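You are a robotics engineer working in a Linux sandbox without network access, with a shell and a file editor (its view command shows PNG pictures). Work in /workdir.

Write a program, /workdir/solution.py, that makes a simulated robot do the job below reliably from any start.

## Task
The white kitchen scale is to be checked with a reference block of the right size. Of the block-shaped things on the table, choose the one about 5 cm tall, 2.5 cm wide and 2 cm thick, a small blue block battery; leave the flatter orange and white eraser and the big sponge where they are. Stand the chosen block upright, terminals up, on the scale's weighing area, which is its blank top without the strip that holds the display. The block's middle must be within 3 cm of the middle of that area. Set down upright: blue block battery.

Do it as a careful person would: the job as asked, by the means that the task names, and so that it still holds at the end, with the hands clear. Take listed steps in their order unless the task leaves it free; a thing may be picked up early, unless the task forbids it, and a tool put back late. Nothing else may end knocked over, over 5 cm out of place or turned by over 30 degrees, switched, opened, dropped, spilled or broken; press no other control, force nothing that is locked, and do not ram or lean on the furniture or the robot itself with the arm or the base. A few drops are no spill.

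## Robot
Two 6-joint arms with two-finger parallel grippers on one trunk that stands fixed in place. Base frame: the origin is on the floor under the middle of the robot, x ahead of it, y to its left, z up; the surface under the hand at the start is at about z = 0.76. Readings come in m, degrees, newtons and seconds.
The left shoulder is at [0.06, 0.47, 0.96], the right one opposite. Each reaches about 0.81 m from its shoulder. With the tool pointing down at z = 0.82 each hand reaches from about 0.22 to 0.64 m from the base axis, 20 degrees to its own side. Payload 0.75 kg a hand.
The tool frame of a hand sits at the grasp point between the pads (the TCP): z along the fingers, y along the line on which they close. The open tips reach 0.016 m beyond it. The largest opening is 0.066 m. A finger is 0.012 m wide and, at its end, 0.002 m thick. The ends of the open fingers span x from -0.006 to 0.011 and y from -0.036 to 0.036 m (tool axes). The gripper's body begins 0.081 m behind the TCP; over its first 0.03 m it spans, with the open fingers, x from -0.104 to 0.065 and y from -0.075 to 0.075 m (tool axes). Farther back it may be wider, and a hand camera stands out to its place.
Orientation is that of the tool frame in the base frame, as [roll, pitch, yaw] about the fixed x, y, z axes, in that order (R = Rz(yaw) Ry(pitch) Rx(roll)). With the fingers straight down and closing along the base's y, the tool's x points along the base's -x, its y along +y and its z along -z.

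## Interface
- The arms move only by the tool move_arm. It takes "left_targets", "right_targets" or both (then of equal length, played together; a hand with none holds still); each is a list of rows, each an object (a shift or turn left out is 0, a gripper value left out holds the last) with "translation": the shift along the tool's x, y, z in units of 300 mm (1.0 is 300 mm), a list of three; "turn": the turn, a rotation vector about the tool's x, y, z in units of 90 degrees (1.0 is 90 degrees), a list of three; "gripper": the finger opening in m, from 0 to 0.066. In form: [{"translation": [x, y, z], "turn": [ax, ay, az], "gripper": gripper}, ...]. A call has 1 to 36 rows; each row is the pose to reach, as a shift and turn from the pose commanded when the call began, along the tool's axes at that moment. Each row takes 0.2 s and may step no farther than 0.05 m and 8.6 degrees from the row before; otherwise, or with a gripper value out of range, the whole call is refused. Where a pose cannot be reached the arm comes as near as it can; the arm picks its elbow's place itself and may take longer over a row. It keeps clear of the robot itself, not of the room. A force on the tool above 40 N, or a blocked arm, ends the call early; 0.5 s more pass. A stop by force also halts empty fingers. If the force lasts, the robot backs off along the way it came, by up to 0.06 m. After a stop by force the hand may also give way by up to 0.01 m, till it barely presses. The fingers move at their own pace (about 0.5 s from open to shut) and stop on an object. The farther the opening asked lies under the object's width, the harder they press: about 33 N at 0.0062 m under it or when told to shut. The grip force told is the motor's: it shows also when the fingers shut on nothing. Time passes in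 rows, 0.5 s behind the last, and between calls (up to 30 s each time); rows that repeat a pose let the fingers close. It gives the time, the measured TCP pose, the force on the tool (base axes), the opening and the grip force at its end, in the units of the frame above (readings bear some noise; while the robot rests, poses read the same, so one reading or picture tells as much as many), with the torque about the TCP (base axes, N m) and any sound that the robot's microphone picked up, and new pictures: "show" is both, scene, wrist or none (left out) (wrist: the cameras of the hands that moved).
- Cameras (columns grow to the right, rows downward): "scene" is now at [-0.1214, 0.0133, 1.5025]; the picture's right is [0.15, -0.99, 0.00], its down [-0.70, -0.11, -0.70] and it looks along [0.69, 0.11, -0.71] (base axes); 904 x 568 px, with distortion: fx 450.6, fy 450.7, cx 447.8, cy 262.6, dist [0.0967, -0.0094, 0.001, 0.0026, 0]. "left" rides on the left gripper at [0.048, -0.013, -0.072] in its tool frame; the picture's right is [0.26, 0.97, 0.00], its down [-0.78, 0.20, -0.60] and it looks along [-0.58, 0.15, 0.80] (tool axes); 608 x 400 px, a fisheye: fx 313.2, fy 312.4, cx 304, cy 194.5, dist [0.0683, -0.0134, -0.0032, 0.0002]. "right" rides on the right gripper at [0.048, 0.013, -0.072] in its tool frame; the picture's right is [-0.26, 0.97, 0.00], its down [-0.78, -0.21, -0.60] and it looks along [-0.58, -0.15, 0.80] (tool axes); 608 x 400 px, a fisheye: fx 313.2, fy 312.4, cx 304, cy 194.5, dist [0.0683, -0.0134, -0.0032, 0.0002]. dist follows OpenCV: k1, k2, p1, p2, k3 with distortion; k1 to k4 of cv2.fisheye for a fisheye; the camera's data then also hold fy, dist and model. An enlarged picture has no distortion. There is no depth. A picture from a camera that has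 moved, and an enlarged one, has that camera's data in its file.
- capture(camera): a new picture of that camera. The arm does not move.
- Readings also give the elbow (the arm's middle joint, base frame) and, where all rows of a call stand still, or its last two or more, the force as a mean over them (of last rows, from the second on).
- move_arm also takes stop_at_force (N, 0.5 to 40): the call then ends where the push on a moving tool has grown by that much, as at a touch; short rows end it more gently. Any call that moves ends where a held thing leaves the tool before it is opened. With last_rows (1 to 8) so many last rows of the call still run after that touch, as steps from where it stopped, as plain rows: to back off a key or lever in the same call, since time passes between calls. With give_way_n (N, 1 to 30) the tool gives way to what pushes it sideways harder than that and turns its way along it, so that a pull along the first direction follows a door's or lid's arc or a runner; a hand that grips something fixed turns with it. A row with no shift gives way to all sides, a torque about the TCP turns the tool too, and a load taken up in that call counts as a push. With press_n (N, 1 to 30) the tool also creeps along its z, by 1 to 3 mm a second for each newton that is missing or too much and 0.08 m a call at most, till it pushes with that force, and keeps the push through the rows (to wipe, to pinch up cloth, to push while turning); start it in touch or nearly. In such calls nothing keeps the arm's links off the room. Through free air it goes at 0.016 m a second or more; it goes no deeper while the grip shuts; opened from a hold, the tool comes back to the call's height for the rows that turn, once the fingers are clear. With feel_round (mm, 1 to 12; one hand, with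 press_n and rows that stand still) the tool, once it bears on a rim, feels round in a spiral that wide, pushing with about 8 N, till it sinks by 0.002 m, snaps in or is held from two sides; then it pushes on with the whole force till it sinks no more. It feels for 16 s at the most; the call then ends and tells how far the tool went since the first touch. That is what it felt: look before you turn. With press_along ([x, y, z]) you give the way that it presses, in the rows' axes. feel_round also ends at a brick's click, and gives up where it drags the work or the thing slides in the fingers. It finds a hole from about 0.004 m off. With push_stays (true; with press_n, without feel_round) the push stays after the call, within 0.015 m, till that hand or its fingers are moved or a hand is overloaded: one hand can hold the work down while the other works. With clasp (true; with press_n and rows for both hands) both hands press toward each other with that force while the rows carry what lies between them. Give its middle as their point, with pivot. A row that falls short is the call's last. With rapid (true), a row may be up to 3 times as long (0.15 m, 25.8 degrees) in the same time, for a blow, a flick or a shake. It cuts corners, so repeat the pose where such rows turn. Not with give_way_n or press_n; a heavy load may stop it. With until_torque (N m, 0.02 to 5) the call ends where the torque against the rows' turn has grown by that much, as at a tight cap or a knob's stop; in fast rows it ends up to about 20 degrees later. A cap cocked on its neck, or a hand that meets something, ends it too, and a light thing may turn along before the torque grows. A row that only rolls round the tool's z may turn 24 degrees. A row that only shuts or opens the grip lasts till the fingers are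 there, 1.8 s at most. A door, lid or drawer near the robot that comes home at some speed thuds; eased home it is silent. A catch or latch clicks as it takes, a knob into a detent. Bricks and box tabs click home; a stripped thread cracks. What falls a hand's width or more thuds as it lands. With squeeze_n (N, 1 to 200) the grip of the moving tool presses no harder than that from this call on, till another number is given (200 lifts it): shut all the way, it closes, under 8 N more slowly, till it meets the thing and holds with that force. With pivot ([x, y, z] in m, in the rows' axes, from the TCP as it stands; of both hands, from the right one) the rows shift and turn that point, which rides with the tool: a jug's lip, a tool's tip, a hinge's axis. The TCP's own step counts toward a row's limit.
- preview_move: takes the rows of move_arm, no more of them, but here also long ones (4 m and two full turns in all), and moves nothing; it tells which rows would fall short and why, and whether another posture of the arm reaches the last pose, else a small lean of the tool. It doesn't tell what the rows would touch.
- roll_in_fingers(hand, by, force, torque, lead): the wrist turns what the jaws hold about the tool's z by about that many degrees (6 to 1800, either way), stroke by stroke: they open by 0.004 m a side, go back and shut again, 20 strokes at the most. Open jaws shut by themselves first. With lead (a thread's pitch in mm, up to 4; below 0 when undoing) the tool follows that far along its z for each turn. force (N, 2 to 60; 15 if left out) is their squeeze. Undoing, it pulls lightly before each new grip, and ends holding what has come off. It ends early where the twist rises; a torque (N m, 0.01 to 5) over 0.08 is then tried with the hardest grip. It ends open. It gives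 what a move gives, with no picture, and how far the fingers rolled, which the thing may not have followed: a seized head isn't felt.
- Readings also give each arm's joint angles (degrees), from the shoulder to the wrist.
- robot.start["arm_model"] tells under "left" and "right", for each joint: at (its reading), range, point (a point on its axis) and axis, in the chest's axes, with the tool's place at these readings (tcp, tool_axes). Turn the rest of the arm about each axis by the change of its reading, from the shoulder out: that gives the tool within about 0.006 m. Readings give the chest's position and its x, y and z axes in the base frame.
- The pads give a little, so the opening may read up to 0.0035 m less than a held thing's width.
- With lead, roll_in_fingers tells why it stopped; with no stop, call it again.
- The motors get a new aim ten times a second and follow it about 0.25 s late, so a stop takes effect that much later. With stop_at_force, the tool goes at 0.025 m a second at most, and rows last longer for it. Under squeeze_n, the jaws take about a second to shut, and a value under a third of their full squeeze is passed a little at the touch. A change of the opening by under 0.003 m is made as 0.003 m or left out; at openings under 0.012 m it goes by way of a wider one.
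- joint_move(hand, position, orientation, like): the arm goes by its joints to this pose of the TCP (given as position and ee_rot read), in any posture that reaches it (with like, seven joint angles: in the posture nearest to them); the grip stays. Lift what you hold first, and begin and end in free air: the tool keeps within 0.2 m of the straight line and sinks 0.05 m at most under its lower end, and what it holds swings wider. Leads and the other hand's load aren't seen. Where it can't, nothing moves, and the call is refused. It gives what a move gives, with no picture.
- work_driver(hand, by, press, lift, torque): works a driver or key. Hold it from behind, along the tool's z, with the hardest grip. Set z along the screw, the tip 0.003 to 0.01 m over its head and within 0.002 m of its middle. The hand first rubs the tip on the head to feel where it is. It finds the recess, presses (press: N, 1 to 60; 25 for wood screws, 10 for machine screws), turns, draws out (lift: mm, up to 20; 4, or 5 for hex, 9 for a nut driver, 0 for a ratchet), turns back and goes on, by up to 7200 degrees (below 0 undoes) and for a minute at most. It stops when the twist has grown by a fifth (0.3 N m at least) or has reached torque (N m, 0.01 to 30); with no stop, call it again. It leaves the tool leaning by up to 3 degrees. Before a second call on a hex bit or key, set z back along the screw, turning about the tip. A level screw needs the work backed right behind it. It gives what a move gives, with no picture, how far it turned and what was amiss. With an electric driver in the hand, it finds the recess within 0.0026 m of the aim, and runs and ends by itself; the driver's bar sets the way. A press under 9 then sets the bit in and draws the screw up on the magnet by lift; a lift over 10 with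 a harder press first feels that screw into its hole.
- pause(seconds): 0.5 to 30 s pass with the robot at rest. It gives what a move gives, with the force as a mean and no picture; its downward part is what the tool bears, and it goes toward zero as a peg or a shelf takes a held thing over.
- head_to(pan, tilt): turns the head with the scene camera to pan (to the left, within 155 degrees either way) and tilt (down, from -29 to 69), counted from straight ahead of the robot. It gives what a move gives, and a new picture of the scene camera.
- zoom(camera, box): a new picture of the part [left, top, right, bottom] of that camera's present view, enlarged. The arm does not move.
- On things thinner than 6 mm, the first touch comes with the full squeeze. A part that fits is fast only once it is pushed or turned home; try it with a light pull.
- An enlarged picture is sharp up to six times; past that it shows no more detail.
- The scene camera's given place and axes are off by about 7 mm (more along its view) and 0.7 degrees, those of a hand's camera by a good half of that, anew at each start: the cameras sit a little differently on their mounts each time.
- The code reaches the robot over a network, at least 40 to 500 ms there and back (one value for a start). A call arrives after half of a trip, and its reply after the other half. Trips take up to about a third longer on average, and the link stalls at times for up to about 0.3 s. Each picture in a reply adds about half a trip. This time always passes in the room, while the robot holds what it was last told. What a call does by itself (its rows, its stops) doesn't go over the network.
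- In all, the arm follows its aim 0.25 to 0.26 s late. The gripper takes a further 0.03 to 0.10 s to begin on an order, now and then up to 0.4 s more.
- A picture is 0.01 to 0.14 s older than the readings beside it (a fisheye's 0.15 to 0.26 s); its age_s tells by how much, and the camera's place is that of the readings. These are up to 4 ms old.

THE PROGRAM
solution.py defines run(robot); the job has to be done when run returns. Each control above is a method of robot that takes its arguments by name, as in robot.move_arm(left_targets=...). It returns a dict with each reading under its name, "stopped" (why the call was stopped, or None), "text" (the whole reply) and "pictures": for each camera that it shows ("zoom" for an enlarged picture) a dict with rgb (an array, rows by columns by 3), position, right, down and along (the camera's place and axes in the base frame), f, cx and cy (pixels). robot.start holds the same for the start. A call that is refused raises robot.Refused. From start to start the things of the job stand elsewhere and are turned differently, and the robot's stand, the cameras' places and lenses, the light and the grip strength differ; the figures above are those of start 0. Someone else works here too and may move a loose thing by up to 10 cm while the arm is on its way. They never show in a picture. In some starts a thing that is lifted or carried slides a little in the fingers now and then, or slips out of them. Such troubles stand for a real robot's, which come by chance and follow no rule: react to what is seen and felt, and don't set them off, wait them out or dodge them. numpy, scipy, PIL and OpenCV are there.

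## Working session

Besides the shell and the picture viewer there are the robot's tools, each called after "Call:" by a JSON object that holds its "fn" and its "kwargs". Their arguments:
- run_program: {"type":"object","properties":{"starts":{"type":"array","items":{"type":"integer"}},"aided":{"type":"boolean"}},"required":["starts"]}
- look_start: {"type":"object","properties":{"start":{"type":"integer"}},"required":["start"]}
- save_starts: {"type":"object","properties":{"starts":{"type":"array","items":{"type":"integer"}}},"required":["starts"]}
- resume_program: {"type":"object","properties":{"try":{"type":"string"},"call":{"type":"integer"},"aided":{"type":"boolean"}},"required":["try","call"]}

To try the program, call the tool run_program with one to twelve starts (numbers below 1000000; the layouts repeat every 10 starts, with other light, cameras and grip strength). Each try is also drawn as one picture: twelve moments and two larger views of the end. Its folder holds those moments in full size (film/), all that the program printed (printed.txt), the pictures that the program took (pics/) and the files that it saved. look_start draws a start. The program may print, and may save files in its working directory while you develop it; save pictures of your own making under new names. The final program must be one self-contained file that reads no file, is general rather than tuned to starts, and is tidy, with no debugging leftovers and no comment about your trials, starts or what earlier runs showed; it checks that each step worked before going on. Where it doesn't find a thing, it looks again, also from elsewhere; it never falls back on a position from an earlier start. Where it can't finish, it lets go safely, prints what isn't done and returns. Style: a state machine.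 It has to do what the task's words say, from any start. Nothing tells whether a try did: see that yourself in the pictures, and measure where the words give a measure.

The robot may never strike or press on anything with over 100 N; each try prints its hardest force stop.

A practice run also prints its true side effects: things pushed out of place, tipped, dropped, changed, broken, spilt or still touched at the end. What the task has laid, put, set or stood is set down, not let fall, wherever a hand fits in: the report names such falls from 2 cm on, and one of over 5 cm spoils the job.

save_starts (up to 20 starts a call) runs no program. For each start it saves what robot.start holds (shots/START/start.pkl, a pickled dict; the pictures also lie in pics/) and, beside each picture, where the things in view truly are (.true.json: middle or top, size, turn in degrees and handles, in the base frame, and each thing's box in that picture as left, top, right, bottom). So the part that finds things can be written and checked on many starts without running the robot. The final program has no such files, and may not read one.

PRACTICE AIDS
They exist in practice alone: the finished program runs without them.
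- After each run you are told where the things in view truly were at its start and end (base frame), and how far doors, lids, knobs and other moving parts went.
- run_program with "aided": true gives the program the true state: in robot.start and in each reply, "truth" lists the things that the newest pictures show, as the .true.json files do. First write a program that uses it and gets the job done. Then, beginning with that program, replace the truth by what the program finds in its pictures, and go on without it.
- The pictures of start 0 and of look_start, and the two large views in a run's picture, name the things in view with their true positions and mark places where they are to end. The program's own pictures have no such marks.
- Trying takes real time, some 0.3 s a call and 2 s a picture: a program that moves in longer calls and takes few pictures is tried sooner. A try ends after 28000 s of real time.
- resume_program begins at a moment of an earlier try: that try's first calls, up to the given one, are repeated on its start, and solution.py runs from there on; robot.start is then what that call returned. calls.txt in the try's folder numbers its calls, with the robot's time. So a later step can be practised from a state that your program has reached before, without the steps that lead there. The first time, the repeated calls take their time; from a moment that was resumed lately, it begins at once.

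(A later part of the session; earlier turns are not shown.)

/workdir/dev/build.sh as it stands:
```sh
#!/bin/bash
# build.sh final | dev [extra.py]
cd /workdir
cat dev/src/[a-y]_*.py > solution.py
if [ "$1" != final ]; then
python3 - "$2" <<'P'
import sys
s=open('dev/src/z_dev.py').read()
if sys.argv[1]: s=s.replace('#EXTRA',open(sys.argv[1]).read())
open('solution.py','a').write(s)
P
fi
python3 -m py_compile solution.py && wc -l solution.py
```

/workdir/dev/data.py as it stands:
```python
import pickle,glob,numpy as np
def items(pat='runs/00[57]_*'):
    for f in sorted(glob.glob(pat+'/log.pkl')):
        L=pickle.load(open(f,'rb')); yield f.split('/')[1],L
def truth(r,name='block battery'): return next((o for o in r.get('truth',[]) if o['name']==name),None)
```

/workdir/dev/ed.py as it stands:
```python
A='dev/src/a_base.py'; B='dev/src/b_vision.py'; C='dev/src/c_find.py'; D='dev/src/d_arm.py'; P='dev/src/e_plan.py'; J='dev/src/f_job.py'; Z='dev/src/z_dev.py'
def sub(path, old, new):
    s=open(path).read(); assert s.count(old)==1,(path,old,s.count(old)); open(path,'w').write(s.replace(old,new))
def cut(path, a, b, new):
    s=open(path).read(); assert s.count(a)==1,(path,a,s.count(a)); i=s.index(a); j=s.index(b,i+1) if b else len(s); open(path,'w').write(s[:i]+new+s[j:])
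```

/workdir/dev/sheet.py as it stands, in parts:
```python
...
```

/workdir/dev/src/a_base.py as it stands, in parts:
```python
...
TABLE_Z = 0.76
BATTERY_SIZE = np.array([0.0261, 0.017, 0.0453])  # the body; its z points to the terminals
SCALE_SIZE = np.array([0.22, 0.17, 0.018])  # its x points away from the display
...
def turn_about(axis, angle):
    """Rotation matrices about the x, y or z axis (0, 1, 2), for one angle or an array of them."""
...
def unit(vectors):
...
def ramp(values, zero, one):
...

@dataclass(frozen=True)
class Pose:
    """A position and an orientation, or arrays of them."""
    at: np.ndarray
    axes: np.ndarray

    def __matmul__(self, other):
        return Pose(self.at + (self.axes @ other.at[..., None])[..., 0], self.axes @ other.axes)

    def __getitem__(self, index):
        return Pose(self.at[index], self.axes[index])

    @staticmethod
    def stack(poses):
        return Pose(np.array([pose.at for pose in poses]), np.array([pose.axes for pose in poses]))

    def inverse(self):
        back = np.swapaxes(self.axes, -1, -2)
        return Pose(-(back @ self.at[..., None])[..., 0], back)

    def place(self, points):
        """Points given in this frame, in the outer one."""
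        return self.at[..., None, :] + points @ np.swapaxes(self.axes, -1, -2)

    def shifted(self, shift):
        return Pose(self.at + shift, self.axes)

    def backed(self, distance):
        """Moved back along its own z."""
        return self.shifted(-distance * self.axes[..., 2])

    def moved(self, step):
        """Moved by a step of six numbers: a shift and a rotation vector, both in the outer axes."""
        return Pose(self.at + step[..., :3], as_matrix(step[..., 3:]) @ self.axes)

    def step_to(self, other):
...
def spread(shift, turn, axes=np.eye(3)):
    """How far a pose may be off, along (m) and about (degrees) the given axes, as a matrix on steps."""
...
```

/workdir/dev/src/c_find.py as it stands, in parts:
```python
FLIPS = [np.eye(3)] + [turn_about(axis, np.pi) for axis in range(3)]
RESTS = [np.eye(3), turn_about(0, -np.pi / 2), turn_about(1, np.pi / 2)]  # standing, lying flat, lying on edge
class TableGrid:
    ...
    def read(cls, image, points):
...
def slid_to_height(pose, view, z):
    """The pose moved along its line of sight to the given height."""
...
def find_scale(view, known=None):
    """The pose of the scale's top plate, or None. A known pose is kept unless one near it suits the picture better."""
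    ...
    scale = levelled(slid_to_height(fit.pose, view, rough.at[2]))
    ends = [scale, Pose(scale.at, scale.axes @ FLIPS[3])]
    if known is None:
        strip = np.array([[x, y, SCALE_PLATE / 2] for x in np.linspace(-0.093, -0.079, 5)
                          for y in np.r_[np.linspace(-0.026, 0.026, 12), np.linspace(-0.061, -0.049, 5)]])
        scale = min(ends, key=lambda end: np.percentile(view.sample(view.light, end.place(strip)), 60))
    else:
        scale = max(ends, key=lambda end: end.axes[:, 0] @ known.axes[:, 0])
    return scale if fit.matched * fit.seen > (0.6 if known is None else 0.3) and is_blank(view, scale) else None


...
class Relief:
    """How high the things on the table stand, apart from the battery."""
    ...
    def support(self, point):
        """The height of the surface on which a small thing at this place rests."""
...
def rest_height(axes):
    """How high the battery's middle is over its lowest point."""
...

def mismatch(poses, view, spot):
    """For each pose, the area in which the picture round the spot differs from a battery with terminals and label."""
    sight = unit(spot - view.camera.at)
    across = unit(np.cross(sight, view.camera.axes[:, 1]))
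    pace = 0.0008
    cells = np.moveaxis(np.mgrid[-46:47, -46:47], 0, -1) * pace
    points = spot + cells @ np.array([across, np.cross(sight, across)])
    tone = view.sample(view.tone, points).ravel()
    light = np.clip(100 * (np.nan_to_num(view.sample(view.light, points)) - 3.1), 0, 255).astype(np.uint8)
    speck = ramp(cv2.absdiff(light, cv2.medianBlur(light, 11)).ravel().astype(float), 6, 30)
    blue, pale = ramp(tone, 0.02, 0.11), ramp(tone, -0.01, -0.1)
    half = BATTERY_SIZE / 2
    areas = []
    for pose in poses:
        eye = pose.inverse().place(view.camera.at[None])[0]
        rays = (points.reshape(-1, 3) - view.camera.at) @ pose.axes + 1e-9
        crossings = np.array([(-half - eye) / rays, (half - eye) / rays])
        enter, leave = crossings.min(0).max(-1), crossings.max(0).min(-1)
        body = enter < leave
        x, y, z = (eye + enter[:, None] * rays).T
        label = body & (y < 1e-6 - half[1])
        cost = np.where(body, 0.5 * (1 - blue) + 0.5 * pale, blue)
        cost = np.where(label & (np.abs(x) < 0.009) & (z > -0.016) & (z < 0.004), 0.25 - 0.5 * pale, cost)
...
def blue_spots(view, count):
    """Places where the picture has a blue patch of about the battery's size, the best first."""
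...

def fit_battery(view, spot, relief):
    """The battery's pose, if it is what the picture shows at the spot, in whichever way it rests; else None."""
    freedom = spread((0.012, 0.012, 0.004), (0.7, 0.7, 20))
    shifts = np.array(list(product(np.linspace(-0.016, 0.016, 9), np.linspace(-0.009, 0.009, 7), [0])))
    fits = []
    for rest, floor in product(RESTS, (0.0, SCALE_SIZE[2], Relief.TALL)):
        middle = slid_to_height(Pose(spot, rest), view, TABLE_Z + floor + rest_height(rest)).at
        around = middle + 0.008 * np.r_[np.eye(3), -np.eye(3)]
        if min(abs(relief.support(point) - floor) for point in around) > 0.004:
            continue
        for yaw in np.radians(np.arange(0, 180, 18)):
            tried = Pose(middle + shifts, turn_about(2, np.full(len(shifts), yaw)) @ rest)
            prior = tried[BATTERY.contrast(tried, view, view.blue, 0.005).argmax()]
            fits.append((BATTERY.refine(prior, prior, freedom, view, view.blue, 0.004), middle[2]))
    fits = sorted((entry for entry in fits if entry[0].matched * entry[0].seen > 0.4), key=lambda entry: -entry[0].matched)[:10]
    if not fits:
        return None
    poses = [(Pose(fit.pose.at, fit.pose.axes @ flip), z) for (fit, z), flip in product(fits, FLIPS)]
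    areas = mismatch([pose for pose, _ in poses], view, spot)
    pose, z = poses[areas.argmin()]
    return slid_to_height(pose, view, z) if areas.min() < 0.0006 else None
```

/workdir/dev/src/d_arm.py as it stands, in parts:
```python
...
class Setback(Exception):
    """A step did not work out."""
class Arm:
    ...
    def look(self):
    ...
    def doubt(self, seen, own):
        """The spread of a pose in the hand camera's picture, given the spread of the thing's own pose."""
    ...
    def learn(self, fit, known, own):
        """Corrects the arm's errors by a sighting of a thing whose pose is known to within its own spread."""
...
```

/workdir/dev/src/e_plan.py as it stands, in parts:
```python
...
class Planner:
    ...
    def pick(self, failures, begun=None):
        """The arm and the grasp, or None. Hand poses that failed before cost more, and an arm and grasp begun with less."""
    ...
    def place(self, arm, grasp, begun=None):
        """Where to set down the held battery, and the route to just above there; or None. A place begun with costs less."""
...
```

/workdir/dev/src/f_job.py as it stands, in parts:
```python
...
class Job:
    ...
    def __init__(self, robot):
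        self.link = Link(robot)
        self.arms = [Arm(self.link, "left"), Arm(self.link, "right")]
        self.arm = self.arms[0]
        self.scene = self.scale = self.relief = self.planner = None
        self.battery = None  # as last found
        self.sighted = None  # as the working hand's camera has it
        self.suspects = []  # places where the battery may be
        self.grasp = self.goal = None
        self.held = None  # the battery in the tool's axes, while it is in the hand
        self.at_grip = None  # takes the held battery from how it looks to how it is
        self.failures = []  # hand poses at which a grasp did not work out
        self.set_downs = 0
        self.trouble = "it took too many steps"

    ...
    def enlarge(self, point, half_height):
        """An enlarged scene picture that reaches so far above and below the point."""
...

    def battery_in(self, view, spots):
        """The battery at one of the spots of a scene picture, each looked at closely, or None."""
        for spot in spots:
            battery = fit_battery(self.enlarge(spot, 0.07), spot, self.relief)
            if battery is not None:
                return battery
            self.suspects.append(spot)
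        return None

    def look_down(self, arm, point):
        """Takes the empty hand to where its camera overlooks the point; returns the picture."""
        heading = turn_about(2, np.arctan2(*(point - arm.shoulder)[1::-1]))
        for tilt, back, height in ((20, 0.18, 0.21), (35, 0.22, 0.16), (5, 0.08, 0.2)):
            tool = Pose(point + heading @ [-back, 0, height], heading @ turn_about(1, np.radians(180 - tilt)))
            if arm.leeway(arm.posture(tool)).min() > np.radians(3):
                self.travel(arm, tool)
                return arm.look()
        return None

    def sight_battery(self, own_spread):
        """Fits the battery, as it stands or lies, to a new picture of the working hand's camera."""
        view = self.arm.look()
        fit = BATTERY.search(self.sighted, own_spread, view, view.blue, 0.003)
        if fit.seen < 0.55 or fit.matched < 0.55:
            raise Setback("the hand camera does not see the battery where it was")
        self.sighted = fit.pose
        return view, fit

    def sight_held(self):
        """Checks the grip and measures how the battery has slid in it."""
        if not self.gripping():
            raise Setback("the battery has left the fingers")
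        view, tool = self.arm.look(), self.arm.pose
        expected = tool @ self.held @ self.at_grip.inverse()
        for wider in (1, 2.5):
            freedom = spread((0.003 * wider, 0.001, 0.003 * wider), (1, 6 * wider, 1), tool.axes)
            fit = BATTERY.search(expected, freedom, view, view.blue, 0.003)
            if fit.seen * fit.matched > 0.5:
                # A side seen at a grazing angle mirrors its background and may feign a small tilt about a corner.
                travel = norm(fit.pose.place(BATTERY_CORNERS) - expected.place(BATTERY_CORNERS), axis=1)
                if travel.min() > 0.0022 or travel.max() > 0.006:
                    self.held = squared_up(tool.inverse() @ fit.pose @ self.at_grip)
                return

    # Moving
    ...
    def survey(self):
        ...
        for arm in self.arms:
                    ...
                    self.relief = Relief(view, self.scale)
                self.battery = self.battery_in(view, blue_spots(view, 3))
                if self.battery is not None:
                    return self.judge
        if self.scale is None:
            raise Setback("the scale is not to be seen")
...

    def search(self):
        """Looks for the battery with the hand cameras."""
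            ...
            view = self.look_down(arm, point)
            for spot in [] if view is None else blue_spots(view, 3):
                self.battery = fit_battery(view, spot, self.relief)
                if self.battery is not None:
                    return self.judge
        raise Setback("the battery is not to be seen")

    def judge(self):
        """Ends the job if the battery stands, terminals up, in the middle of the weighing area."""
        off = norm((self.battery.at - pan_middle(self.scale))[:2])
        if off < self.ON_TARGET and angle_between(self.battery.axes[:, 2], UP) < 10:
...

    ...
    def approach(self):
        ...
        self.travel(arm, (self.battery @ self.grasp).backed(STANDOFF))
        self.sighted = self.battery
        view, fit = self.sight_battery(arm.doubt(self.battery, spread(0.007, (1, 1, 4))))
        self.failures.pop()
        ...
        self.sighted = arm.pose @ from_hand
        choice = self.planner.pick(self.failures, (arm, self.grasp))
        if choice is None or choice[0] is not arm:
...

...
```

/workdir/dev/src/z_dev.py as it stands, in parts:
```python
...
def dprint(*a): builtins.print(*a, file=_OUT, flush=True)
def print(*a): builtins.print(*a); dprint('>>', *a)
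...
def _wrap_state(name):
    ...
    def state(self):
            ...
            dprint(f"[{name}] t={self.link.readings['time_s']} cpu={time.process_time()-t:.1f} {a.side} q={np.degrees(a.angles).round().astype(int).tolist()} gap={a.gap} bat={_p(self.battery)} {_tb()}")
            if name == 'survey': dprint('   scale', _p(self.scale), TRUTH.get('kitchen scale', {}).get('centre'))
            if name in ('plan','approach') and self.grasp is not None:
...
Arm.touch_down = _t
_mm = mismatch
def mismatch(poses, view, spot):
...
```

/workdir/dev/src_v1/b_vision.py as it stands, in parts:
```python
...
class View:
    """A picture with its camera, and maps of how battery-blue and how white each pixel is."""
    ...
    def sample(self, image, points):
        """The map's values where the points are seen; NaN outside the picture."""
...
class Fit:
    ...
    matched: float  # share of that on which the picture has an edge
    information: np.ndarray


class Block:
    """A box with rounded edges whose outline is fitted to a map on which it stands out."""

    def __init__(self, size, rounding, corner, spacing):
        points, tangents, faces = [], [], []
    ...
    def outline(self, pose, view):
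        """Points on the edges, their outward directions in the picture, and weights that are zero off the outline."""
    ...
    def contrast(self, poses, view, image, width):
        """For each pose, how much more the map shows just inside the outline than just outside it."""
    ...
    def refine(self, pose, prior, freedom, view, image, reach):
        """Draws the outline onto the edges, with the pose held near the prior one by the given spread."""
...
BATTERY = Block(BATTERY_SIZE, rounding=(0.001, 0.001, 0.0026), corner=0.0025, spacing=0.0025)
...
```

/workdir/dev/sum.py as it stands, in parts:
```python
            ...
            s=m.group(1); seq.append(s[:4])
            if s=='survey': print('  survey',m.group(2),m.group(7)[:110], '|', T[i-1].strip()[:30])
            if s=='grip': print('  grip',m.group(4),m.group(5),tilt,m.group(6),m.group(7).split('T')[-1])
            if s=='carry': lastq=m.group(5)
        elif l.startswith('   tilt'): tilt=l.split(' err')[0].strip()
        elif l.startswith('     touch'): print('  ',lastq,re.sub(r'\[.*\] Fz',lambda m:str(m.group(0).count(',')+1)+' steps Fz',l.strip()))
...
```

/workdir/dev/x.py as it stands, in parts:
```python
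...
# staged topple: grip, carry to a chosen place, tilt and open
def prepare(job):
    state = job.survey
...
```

```bash
cd /workdir && cat > /tmp/e2.py <<'EOF'
exec(open('dev/ed.py').read())
sub(C,'''def mismatch(poses, view, spot):
    """For each pose, the area in which the picture round the spot differs from a battery with terminals and label."""
''','''def mismatch(outline, view, spot):
    """For each flip of the pose, the area round the spot that differs from a battery with terminals and label."""
''')
sub(C,'''    for pose in poses:
        eye =''','''    for pose in (Pose(outline.at, outline.axes @ flip) for flip in FLIPS):
        eye =''')
cut(C,'def fit_battery(',None,'''@dataclass
class Guess:
    """A way in which the battery may rest, with the mismatch that each of its flips has gathered in the pictures."""
    outline: Pose
    areas: np.ndarray

    @property
    def pose(self):
        return Pose(self.outline.at, self.outline.axes @ FLIPS[self.areas.argmin()])

    def __lt__(self, other):
        return self.areas.min() < other.areas.min()


def guess_battery(view, spot, relief):
    """The ways in which a battery may rest that looks as the picture does at the spot, the likeliest first."""
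    freedom = spread((0.012, 0.012, 0.004), (0.7, 0.7, 20))
    shifts = np.array(list(product(np.linspace(-0.016, 0.016, 9), np.linspace(-0.009, 0.009, 7), [0])))
    guesses = []
    for rest, floor in product(RESTS, (0.0, SCALE_SIZE[2], Relief.TALL)):
        middle = slid_to_height(Pose(spot, rest), view, TABLE_Z + floor + rest_height(rest)).at
        around = middle + 0.008 * np.r_[np.eye(3), -np.eye(3)]
        if min(abs(relief.support(point) - floor) for point in around) > 0.004:
            continue
        fits = []
        for yaw in np.radians(np.arange(0, 180, 18)):
            tried = Pose(middle + shifts, turn_about(2, np.full(len(shifts), yaw)) @ rest)
            prior = tried[BATTERY.contrast(tried, view, view.blue, 0.005).argmax()]
            fits.append(BATTERY.refine(prior, prior, freedom, view, view.blue, 0.004))
        rivals = [Guess(slid_to_height(fit.pose, view, middle[2]), mismatch(fit.pose, view, spot))
                  for fit in sorted(fits, key=lambda fit: -fit.quality)[:4] if fit.quality > 0.4]
        guesses += sorted(rivals)[:1]
    guesses.sort()
    return [guess for guess in guesses if guesses[0].areas.min() < min(0.0006, guess.areas.min() + 1) ]
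''')
sub(B,'''    information: np.ndarray

''','''    information: np.ndarray

    @property
    def quality(self):
        return self.seen * self.matched

''')
import re
for f in (B,C,J):
    s=open(f).read()
    s=s.replace('fit.matched * fit.seen','fit.quality').replace('fit.seen * fit.matched','fit.quality')
    open(f,'w').write(s)
EOF
python3 /tmp/e2.py && cat > dev/t17.py <<'EOF'
exec(open('/workdir/dev/lib.py').read())
# two-view rest identification on logged pictures
def rest(p): return ['edge','flat','up'][np.abs(p.axes[2]).argmax()]+('!' if p.axes[2,2]<-.7 else '')
for d in sum([sorted(glob.glob(f'runs/{a}')) for a in sys.argv[1:]],[]):
    L=pickle.load(open(d+'/log.pkl','rb')); F=pickle.load(open(d+'/fits.pkl','rb')); print(d); last=None; cnt=0
    for n,(tag,kind,k,cat,cax,pat,pax,fat,fax,seen,m) in enumerate(F):
        if tag!='approach' or k==last: continue
        last=k; cnt+=1
        if cnt>6: break
        zs=[j for j in range(k) if L[j][0]=='zoom' and L[j][1]=='survey']
        big=[j for j in zs if L[j][3]['pictures']['zoom']['f']<1500][-1]
        vb=View(L[big][3]['pictures']['zoom']); rel=Relief(vb,find_scale(vb)); spot=blue_spots(vb,3)[0]
        G=guess_battery(View(L[zs[-1]][3]['pictures']['zoom']),spot,rel)
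        v=View(list(L[k][3]['pictures'].values())[0]); v.camera=Pose(cat,cax)
        fits=[BATTERY.search(g.outline,spread(0.01,(1.5,1.5,4)),v,v.blue,0.003) for g in G]
        b=truth(L[k][3],'block battery')
        print('  ',k,b and (b['centre'],b['tilt']))
        for g,f in zip(G,fits):
            a=mismatch(f.pose,v,fits[0].pose.at)
            print('      ',rest(g.pose),round(g.pose.at[2],3),'scene',(g.areas*1e6).round(),'hand',(a*1e6).round(),f'q {f.quality:.2f} d {norm(f.pose.at-g.pose.at)*1e3:.0f}','sum',round((a+g.areas).min()*1e6))
EOF
python3 dev/t17.py '013_start*'
```

```text
runs/013_start0
   10 ([0.379, 0.098, 0.784], 0)
       up 0.783 scene [216. 300. 293.  98.] hand [133. 255. 252. 114.] q 0.91 d 5 sum 211
       edge 0.773 scene [569. 588. 593. 569.] hand [612. 638. 615. 606.] q 0.17 d 6 sum 1176
   32 ([0.43, 0.085, 0.769], 90)
       flat 0.768 scene [334. 165. 378. 123.] hand [459. 225. 468. 187.] q 0.94 d 41 sum 310
   67 ([0.467, -0.07, 0.802], 0)
       up 0.801 scene [ 40. 335. 161. 268.] hand [100. 277. 194. 192.] q 0.72 d 25 sum 140
       flat 0.786 scene [400. 223. 348. 237.] hand [ 560. 1041.  676. 1032.] q 0.28 d 26 sum 960
runs/013_start1
   10 ([0.42, 0.166, 0.784], 0)
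       up 0.783 scene [ 34. 304. 151. 238.] hand [-23. 150. 149.  20.] q 0.91 d 7 sum 11
   30 ([0.446, 0.081, 0.773], 90)
       edge 0.773 scene [190. 319. 167. 342.] hand [348. 361. 340. 368.] q 0.98 d 6 sum 507
       flat 0.768 scene [447. 234. 437. 244.] hand [630. 377. 610. 382.] q 0.53 d 11 sum 611
       up! 0.783 scene [710. 716. 664. 814.] hand [655. 587. 585. 656.] q 0.77 d 22 sum 1249
   61 ([0.448, 0.103, 0.773], 90)
       edge 0.773 scene [122. 123.  38. 177.] hand [184. 105.  76. 178.] q 0.94 d 8 sum 114
       up! 0.783 scene [317. 297. 273. 359.] hand [318. 282. 291. 311.] q 0.54 d 12 sum 564
runs/013_start5
   10 ([0.421, 0.17, 0.784], 0)
       up 0.783 scene [217. 312. 300.  95.] hand [ 82. 165. 163.  31.] q 0.78 d 7 sum 126
       edge 0.773 scene [597. 616. 624. 596.] hand [555. 550. 544. 576.] q 0.25 d 22 sum 1152
   31 ([0.442, -0.035, 0.784], 0)
       up 0.783 scene [322. 425. 397. 194.] hand [ 83. 217. 217.  37.] q 0.90 d 17 sum 230
       flat 0.768 scene [560. 488. 513. 495.] hand [929. 869. 835. 867.] q 0.25 d 8 sum 1348
runs/013_start6
   10 ([0.46, 0.092, 0.784], 0)
       up 0.783 scene [ 17. 268. 138. 197.] hand [ 52. 340. 116. 316.] q 0.97 d 10 sum 69
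   31 ([0.395, -0.139, 0.787], 90)
       edge 0.791 scene [ 67. 246.  75. 241.] hand [482. 579. 567. 486.] q 0.40 d 37 sum 549
       flat 0.786 scene [322. 107. 319. 111.] hand [1082. 1318.  980. 1343.] q 0.14 d 33 sum 1299
       up 0.801 scene [ 789. 1081.  909.  963.] hand [748. 745. 675. 799.] q 0.26 d 27 sum 1537
   39 ([0.395, -0.139, 0.787], 90)
       edge 0.791 scene [ 98. 266. 103. 263.] hand [258. 392. 394. 271.] q 0.63 d 4 sum 356
       flat 0.786 scene [333. 123. 344. 117.] hand [189. 376. 342. 183.] q 0.79 d 12 sum 300
       up 0.801 scene [ 735. 1028.  864.  907.] hand [713. 697. 696. 706.] q 0.47 d 10 sum 1448
   52 ([0.395, -0.14, 0.787], 90)
       edge 0.791 scene [ 97. 265. 102. 261.] hand [582. 622. 623. 593.] q 0.55 d 18 sum 679
       flat 0.786 scene [333. 121. 339. 115.] hand [377. 151. 423.  42.] q 0.89 d 7 sum 157
       up 0.801 scene [ 745. 1037.  872.  915.] hand [493. 349. 359. 457.] q 0.70 d 20 sum 1231
   60 ([0.395, -0.14, 0.787], 90)
       edge 0.791 scene [ 97. 266. 102. 262.] hand [248. 377. 378. 264.] q 0.68 d 3 sum 345
       flat 0.786 scene [334. 121. 338. 116.] hand [177. 298. 304. 122.] q 0.79 d 8 sum 238
       up 0.801 scene [ 744. 1036.  871.  914.] hand [600. 580. 579. 594.] q 0.50 d 13 sum 1344
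   70 ([0.395, -0.14, 0.787], 90)
       edge 0.791 scene [ 96. 265. 102. 261.] hand [565. 576. 577. 567.] q 0.63 d 17 sum 661
       flat 0.786 scene [332. 121. 338. 114.] hand [415.  88. 400.  79.] q 0.89 d 7 sum 193
       up 0.801 scene [ 745. 1037.  872.  915.] hand [250.  99. 116. 231.] q 0.84 d 21 sum 988
```

```bash
cd /workdir && cat > dev/t18.py <<'EOF'
exec(open('/workdir/dev/lib.py').read())
def maps(outline, view, spot):
    sight = unit(spot - view.camera.at); across = unit(np.cross(sight, view.camera.axes[:, 1])); pace=0.0008
    cells = np.moveaxis(np.mgrid[-46:47, -46:47], 0, -1) * pace
    points = spot + cells @ np.array([across, np.cross(sight, across)])
    col=np.nan_to_num(view.sample(view.colour,points)).astype(np.uint8)
    tone = view.sample(view.tone, points)
    light = np.clip(100 * (np.nan_to_num(view.sample(view.light, points)) - 3.1), 0, 255).astype(np.uint8)
    speck = ramp(cv2.absdiff(light, cv2.medianBlur(light, 11)).astype(float), 6, 30)
    blue, pale = ramp(tone, 0.02, 0.11), ramp(tone, -0.01, -0.1)
    half=BATTERY_SIZE/2; pose=outline
    eye = pose.inverse().place(view.camera.at[None])[0]
    rays = (points.reshape(-1, 3) - view.camera.at) @ pose.axes + 1e-9
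    crossings = np.array([(-half - eye) / rays, (half - eye) / rays])
    enter, leave = crossings.min(0).max(-1), crossings.max(0).min(-1); body=enter<leave; M=np.zeros(len(body),bool)
    for (middle, inner, outer), rise in product(((-0.00635, 0, 0.0028), (0.00635, 0.0026, 0.004)), (1, 2, 3)):
        depth = (half[2] + 0.001 * rise - eye[2]) / rays[:, 2]
        radius = norm(eye[:2] + depth[:, None] * rays[:, :2] - [middle, 0], axis=1)
        M|=(radius < outer) & (~body | (depth < enter))
    g=lambda a: np.dstack([np.nan_to_num(a)*255]*3).astype(np.uint8)
    mod=np.dstack([M,M*0,body]).reshape(93,93,3)*255
    return np.hstack([col,(0.6*col+0.4*mod).astype(np.uint8),g(speck),g(blue),g(pale)])
rows=[]
for d,kk in [a.split(':') for a in sys.argv[1:]]:
    k=int(kk); d='runs/'+d
    L=pickle.load(open(d+'/log.pkl','rb')); F=pickle.load(open(d+'/fits.pkl','rb'))
    tag,kind,k,cat,cax,pat,pax,fat,fax,seen,m=next(f for f in F if f[2]==k)
    zs=[j for j in range(k) if L[j][0]=='zoom' and L[j][1]=='survey']
    big=[j for j in zs if L[j][3]['pictures']['zoom']['f']<1500][-1]
    vb=View(L[big][3]['pictures']['zoom']); rel=Relief(vb,find_scale(vb)); spot=blue_spots(vb,3)[0]
    vz=View(L[zs[-1]][3]['pictures']['zoom']); G=guess_battery(vz,spot,rel)
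    v=View(list(L[k][3]['pictures'].values())[0]); v.camera=Pose(cat,cax)
    fits=[BATTERY.search(g.outline,spread(0.01,(1.5,1.5,4)),v,v.blue,0.003) for g in G]
    A=[g.areas+mismatch(f.pose,v,fits[0].pose.at) for g,f in zip(G,fits)]; i=np.argmin([a.min() for a in A]); fl=FLIPS[A[i].argmin()]
    o=G[i].outline; 
    # undo the slide for drawing: same line of sight, scale differs slightly
    rows+= [maps(Pose(o.at,o.axes@fl),vz,spot), maps(Pose(fits[i].pose.at,fits[i].pose.axes@fl),v,fits[0].pose.at)]
cv2.imwrite('dev/a.png',cv2.resize(np.vstack(rows),None,fx=2.2,fy=2.2,interpolation=cv2.INTER_NEAREST)[...,::-1])
EOF
python3 dev/t18.py 013_start6:70 013_start1:30 013_start0:32
```

```text
(no output)
```

View /workdir/dev/a.png

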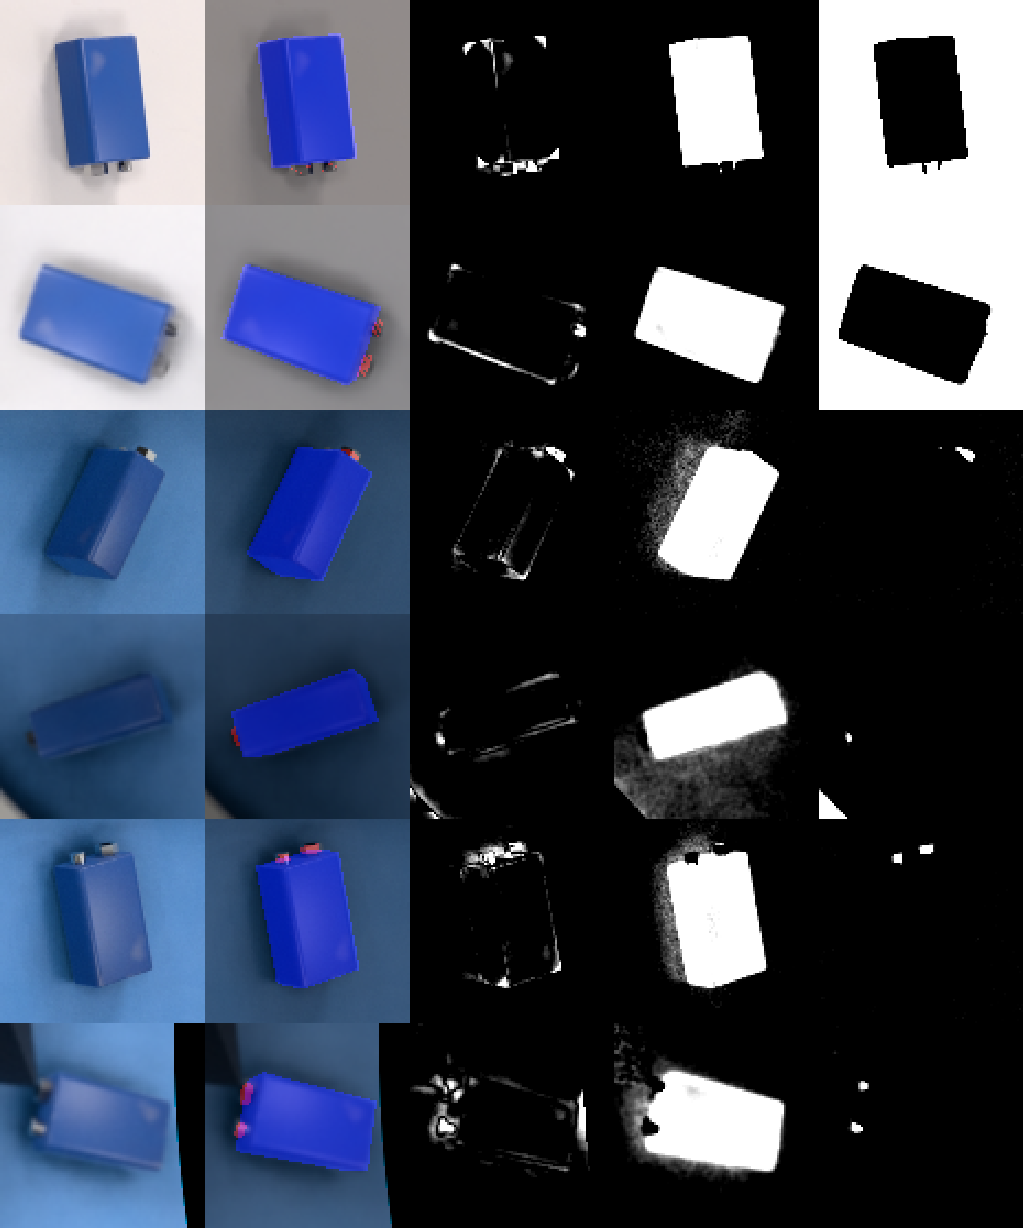

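```bash
cd /workdir && cat > /tmp/e3.py <<'EOF'
exec(open('dev/ed.py').read())
sub(C,'''    light = np.clip(100 * (np.nan_to_num(view.sample(view.light, points)) - 3.1), 0, 255).astype(np.uint8)
    speck = ramp(cv2.absdiff(light, cv2.medianBlur(light, 11)).ravel().astype(float), 6, 30)
''','''    colour = (100 * np.log(np.nan_to_num(view.sample(view.colour, points)) / 24 + 1)).astype(np.uint8)
    speck = ramp(cv2.absdiff(colour, cv2.medianBlur(colour, 13)).max(-1).ravel().astype(float), 6, 26)
''')
sub(C,'''    guesses.sort()
    return [guess for guess in guesses if guesses[0].areas.min() < min(0.0006, guess.areas.min() + 1) ]
''','''    least = min((guess.areas.min() for guess in guesses), default=np.inf)
    return sorted(guess for guess in guesses if least < 0.0006 and guess.areas.min() < least + 0.0003)
''')
EOF
python3 /tmp/e3.py; python3 dev/t17.py '013_start*' '012_start*' | cut -c1-130
```

```text
runs/013_start0
   10 ([0.379, 0.098, 0.784], 0)
       up 0.783 scene [203. 300. 293.  85.] hand [117. 255. 252.  97.] q 0.91 d 5 sum 182
   32 ([0.43, 0.085, 0.769], 90)
       flat 0.768 scene [320. 163. 377. 104.] hand [432. 225. 468. 164.] q 0.94 d 41 sum 268
   67 ([0.467, -0.07, 0.802], 0)
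       up 0.801 scene [ 26. 335. 161. 251.] hand [ 63. 277. 194. 145.] q 0.72 d 25 sum 89
       flat 0.786 scene [381. 223. 348. 217.] hand [ 556. 1041.  676. 1026.] q 0.28 d 26 sum 936
runs/013_start1
   10 ([0.42, 0.166, 0.784], 0)
       up 0.783 scene [ 23. 304. 151. 229.] hand [-57. 150. 149.   6.] q 0.91 d 7 sum -34
   30 ([0.446, 0.081, 0.773], 90)
       edge 0.773 scene [171. 318. 167. 319.] hand [340. 359. 335. 360.] q 0.98 d 6 sum 502
       flat 0.768 scene [427. 234. 437. 228.] hand [625. 374. 609. 380.] q 0.53 d 11 sum 608
   61 ([0.448, 0.103, 0.773], 90)
       edge 0.773 scene [122. 107.  25. 177.] hand [184.  84.  55. 178.] q 0.94 d 8 sum 80
       up! 0.783 scene [317. 297. 273. 359.] hand [314. 282. 291. 307.] q 0.54 d 12 sum 564
runs/013_start5
   10 ([0.421, 0.17, 0.784], 0)
       up 0.783 scene [203. 312. 300.  82.] hand [ 48. 165. 163.  12.] q 0.78 d 7 sum 93
   31 ([0.442, -0.035, 0.784], 0)
       up 0.783 scene [307. 425. 397. 182.] hand [ 70. 217. 217.  27.] q 0.90 d 17 sum 209
       flat 0.768 scene [521. 488. 513. 462.] hand [929. 869. 835. 867.] q 0.25 d 8 sum 1328
runs/013_start6
   10 ([0.46, 0.092, 0.784], 0)
       up 0.783 scene [ 10. 268. 138. 184.] hand [ 31. 340. 116. 297.] q 0.97 d 10 sum 41
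   31 ([0.395, -0.139, 0.787], 90)
       edge 0.791 scene [ 63. 246.  75. 236.] hand [482. 579. 567. 486.] q 0.40 d 37 sum 545
       flat 0.786 scene [321. 111. 322. 104.] hand [ 968. 1302. 1057. 1264.] q 0.14 d 33 sum 1289
   39 ([0.395, -0.139, 0.787], 90)
       edge 0.791 scene [ 97. 266. 103. 261.] hand [252. 392. 394. 261.] q 0.63 d 4 sum 349
       flat 0.786 scene [341. 114. 335. 124.] hand [343. 171. 182. 377.] q 0.79 d 12 sum 285
   52 ([0.395, -0.14, 0.787], 90)
       edge 0.791 scene [ 97. 265. 102. 260.] hand [567. 622. 623. 576.] q 0.55 d 18 sum 663
       flat 0.786 scene [332. 121. 339. 113.] hand [358. 151. 423.  28.] q 0.89 d 7 sum 142
   60 ([0.395, -0.14, 0.787], 90)
       edge 0.791 scene [ 97. 266. 102. 260.] hand [243. 377. 378. 254.] q 0.68 d 3 sum 340
       flat 0.786 scene [343. 114. 331. 123.] hand [304. 110. 171. 298.] q 0.79 d 8 sum 224
   70 ([0.395, -0.14, 0.787], 90)
       edge 0.791 scene [ 96. 265. 102. 260.] hand [555. 576. 577. 558.] q 0.63 d 17 sum 651
       flat 0.786 scene [331. 121. 338. 112.] hand [400.  88. 400.  59.] q 0.89 d 7 sum 170
runs/012_start11
   10 ([0.42, 0.166, 0.784], 0)
       up 0.783 scene [ -6. 271. 120. 188.] hand [ 66. 143. 152.  65.] q 0.96 d 17 sum 59
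runs/012_start2
   10 ([0.507, 0.115, 0.784], 0)
       up 0.783 scene [279. 389. 392. 302.] hand [192. 265. 253. 205.] q 0.96 d 9 sum 471
       edge 0.773 scene [421. 448. 455. 422.] hand [349. 385. 398. 347.] q 0.77 d 11 sum 769
       flat 0.768 scene [575. 441. 533. 458.] hand [600. 482. 557. 515.] q 0.47 d 11 sum 924
runs/012_start3
   10 ([0.37, 0.125, 0.784], 0)
       up 0.783 scene [ 16. 246. 158. 150.] hand [-10. 122. 122.   2.] q 0.93 d 13 sum 6
       flat 0.768 scene [388. 198. 384. 207.] hand [600. 470. 561. 472.] q 0.15 d 16 sum 669
runs/012_start4
   10 ([0.365, 0.121, 0.784], 0)
       up 0.783 scene [134. 214. 226.  42.] hand [274. 360. 389.  66.] q 0.90 d 3 sum 109
       flat 0.768 scene [376. 250. 375. 253.] hand [873. 901. 869. 858.] q 0.23 d 3 sum 1111
       edge 0.773 scene [325. 338. 346. 328.] hand [830. 825. 873. 836.] q 0.37 d 8 sum 1154
runs/012_start7
   10 ([0.506, 0.204, 0.784], 0)
       up 0.783 scene [182. 282. 269.  86.] hand [308. 123. 352.  29.] q 0.96 d 12 sum 116
       flat 0.768 scene [436. 342. 427. 340.] hand [1121. 1062. 1077. 1063.] q 0.14 d 13 sum 1402
runs/012_start9
   10 ([0.507, 0.188, 0.784], 0)
       up 0.783 scene [ 14. 322. 143. 231.] hand [-53. 251. 145. 128.] q 0.96 d 17 sum -39
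       flat 0.768 scene [379. 199. 323. 213.] hand [515. 401. 461. 399.] q 0.35 d 20 sum 600
   57 ([0.388, 0.033, 0.784], 0)
       up 0.783 scene [ 24. 331. 160. 215.] hand [ -8. 158. 152.  38.] q 0.92 d 6 sum 16
       flat 0.768 scene [393. 253. 376. 261.] hand [797. 717. 725. 715.] q 0.31 d 2 sum 969
```

```bash
cd /workdir && cat > /tmp/e4.py <<'EOF'
exec(open('dev/ed.py').read())
cut(J,'    def battery_in(self','    def look_down','''    def find_battery(self, view, close_up):
        """Looks at the blue spots of a picture, each through close_up; tells whether one of them is the battery."""
        for spot in blue_spots(view, 3):
            self.guesses = guess_battery(close_up(spot), spot, self.relief)
            if self.guesses:
                return True
            self.suspects.append(spot)
        return False

''')
cut(J,'    def sight_battery(','    def sight_held','''    def sight_battery(self, own_spread):
        """Fits the battery, as it stands or lies, to a new picture of the working hand's camera."""
        view = self.arm.look()
        fit = BATTERY.search(self.sighted, own_spread, view, view.blue, 0.003)
        if fit.quality < 0.4:
            raise Setback("the hand camera does not see the battery where it was")
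        self.sighted = fit.pose

    def identify(self):
        """Weighs the guesses by a picture of the working hand's camera; returns the likeliest and its fit."""
        view, own = self.arm.look(), spread(0.007, (1, 1, 4))
        fits = [BATTERY.search(guess.outline, self.arm.doubt(guess.outline, own), view, view.blue, 0.003)
                for guess in self.guesses]
        spot = max(fits, key=lambda fit: fit.quality).pose.at
        for guess, fit in zip(self.guesses, fits):
            guess.areas += mismatch(fit.pose, view, spot)
        guess, fit = min(zip(self.guesses, fits), key=lambda pair: pair[0])
        if fit.seen < 0.55 or fit.matched < 0.55:
            raise Setback("the hand camera does not see the battery where it was")
        if norm(fit.pose.at - guess.outline.at) > self.tolerance:
            self.tolerance += 0.008
            raise Setback("the battery seems to have been moved")
        return guess, fit

''')
sub(J,'''                self.battery = self.battery_in(view, blue_spots(view, 3))
                if self.battery is not None:
                    return self.judge
''','''                if self.find_battery(view, lambda spot: self.enlarge(spot, 0.07)):
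                    return self.judge
''')
sub(J,'''            for spot in [] if view is None else blue_spots(view, 3):
                self.battery = fit_battery(view, spot, self.relief)
                if self.battery is not None:
                    return self.judge
''','''            if view is not None and self.find_battery(view, lambda spot: view):
                return self.judge
''')
sub(J,'''        off = norm((self.battery.at - pan_middle''','''        self.battery = min(self.guesses).pose
        off = norm((self.battery.at - pan_middle''')
cut(J,'''        self.sighted = self.battery
        view, fit''','''        choice = self.planner.pick(self.failures, (arm''','''        guess, fit = self.identify()
        self.failures.pop()
        if (np.abs(guess.pose.axes[:, 0] @ self.battery.axes[:, 0]) < 0.9
                or guess.pose.axes[:, 2] @ self.battery.axes[:, 2] < 0.9):
            return self.judge
        from_hand = arm.pose.inverse() @ fit.pose @ guess.outline.inverse() @ self.battery
        arm.learn(fit, guess.outline, spread((0.003, 0.003, 0.001), (0.7, 0.7, 3)))
        self.sighted = arm.pose @ from_hand
''')
sub(J,'''        self.battery = None  # as last found
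''','''        self.guesses = []  # ways in which the battery may rest
        self.battery = None  # as last found
        self.tolerance = 0.02  # how far the hand camera and the scene camera may disagree about it
''')
cut(Z,'_mm = mismatch','def prepare','''def _rest(p): return ['edge','flat','up'][np.abs(p.axes[2]).argmax()]+('!' if p.axes[2,2]<-.7 else '')
def _wrap_guess(name):
    fn = getattr(Job, name)
    def f(self, *a):
        try: return fn(self, *a)
        finally: dprint('     guesses', ' | '.join(f'{_rest(g.pose)} {(g.areas*1e6).round().astype(int).tolist()}' for g in self.guesses))
    setattr(Job, name, f)
_wrap_guess('find_battery'); _wrap_guess('identify')
''')
sub(Z,"if name == 'survey': dprint","if name == 'judge': dprint")
sub('dev/sum.py',"if s=='survey': print('  survey',m.group(2),m.group(7)[:110], '|', T[i-1].strip()[:30])","if s=='judge': print('  judge',m.group(2),m.group(7)[:110])")
sub('dev/sum.py',"        elif l.startswith('   tilt')","        elif l.startswith('STAGED') or (l.startswith('     guesses') and '|' in l and 'g' in sys.argv[0:1]+[x for x in __import__('os').environ.get('V','')]): print('  ',l.strip()[:150])\n        elif l.startswith('   tilt')")
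EOF
python3 /tmp/e4.py; grep -n "def survey" -A22 dev/src/f_job.py; dev/build.sh dev dev/x.py
```

```text
169:    def survey(self):
170-        """Finds the scale, the other things and the battery with the scene camera."""
171-        for arm in self.arms:
172-            self.park(arm)
173-        self.suspects = [] if self.battery is None else [self.battery.at]
174-        self.scale = self.battery = None
175-        for pan, tilt in self.HEAD_POSES:
176-            self.scene = View(self.link.call("head_to", pan=pan, tilt=tilt)["pictures"]["scene"])
177-            middle = self.enlarge(np.array([0.45, 0.0, TABLE_Z]), 0.3)
178-            for view in (middle, self.scene):
179-                if self.scale is None:
180-                    self.scale = find_scale(view)
181-                    if self.scale is None:
182-                        continue
183-                    self.relief = Relief(view, self.scale)
184-                if self.find_battery(view, lambda spot: self.enlarge(spot, 0.07)):
185-                    return self.judge
186-        if self.scale is None:
187-            raise Setback("the scale is not to be seen")
188-        return self.search
189-
190-    def search(self):
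191-        """Looks for the battery with the hand cameras."""
1359 solution.py
```

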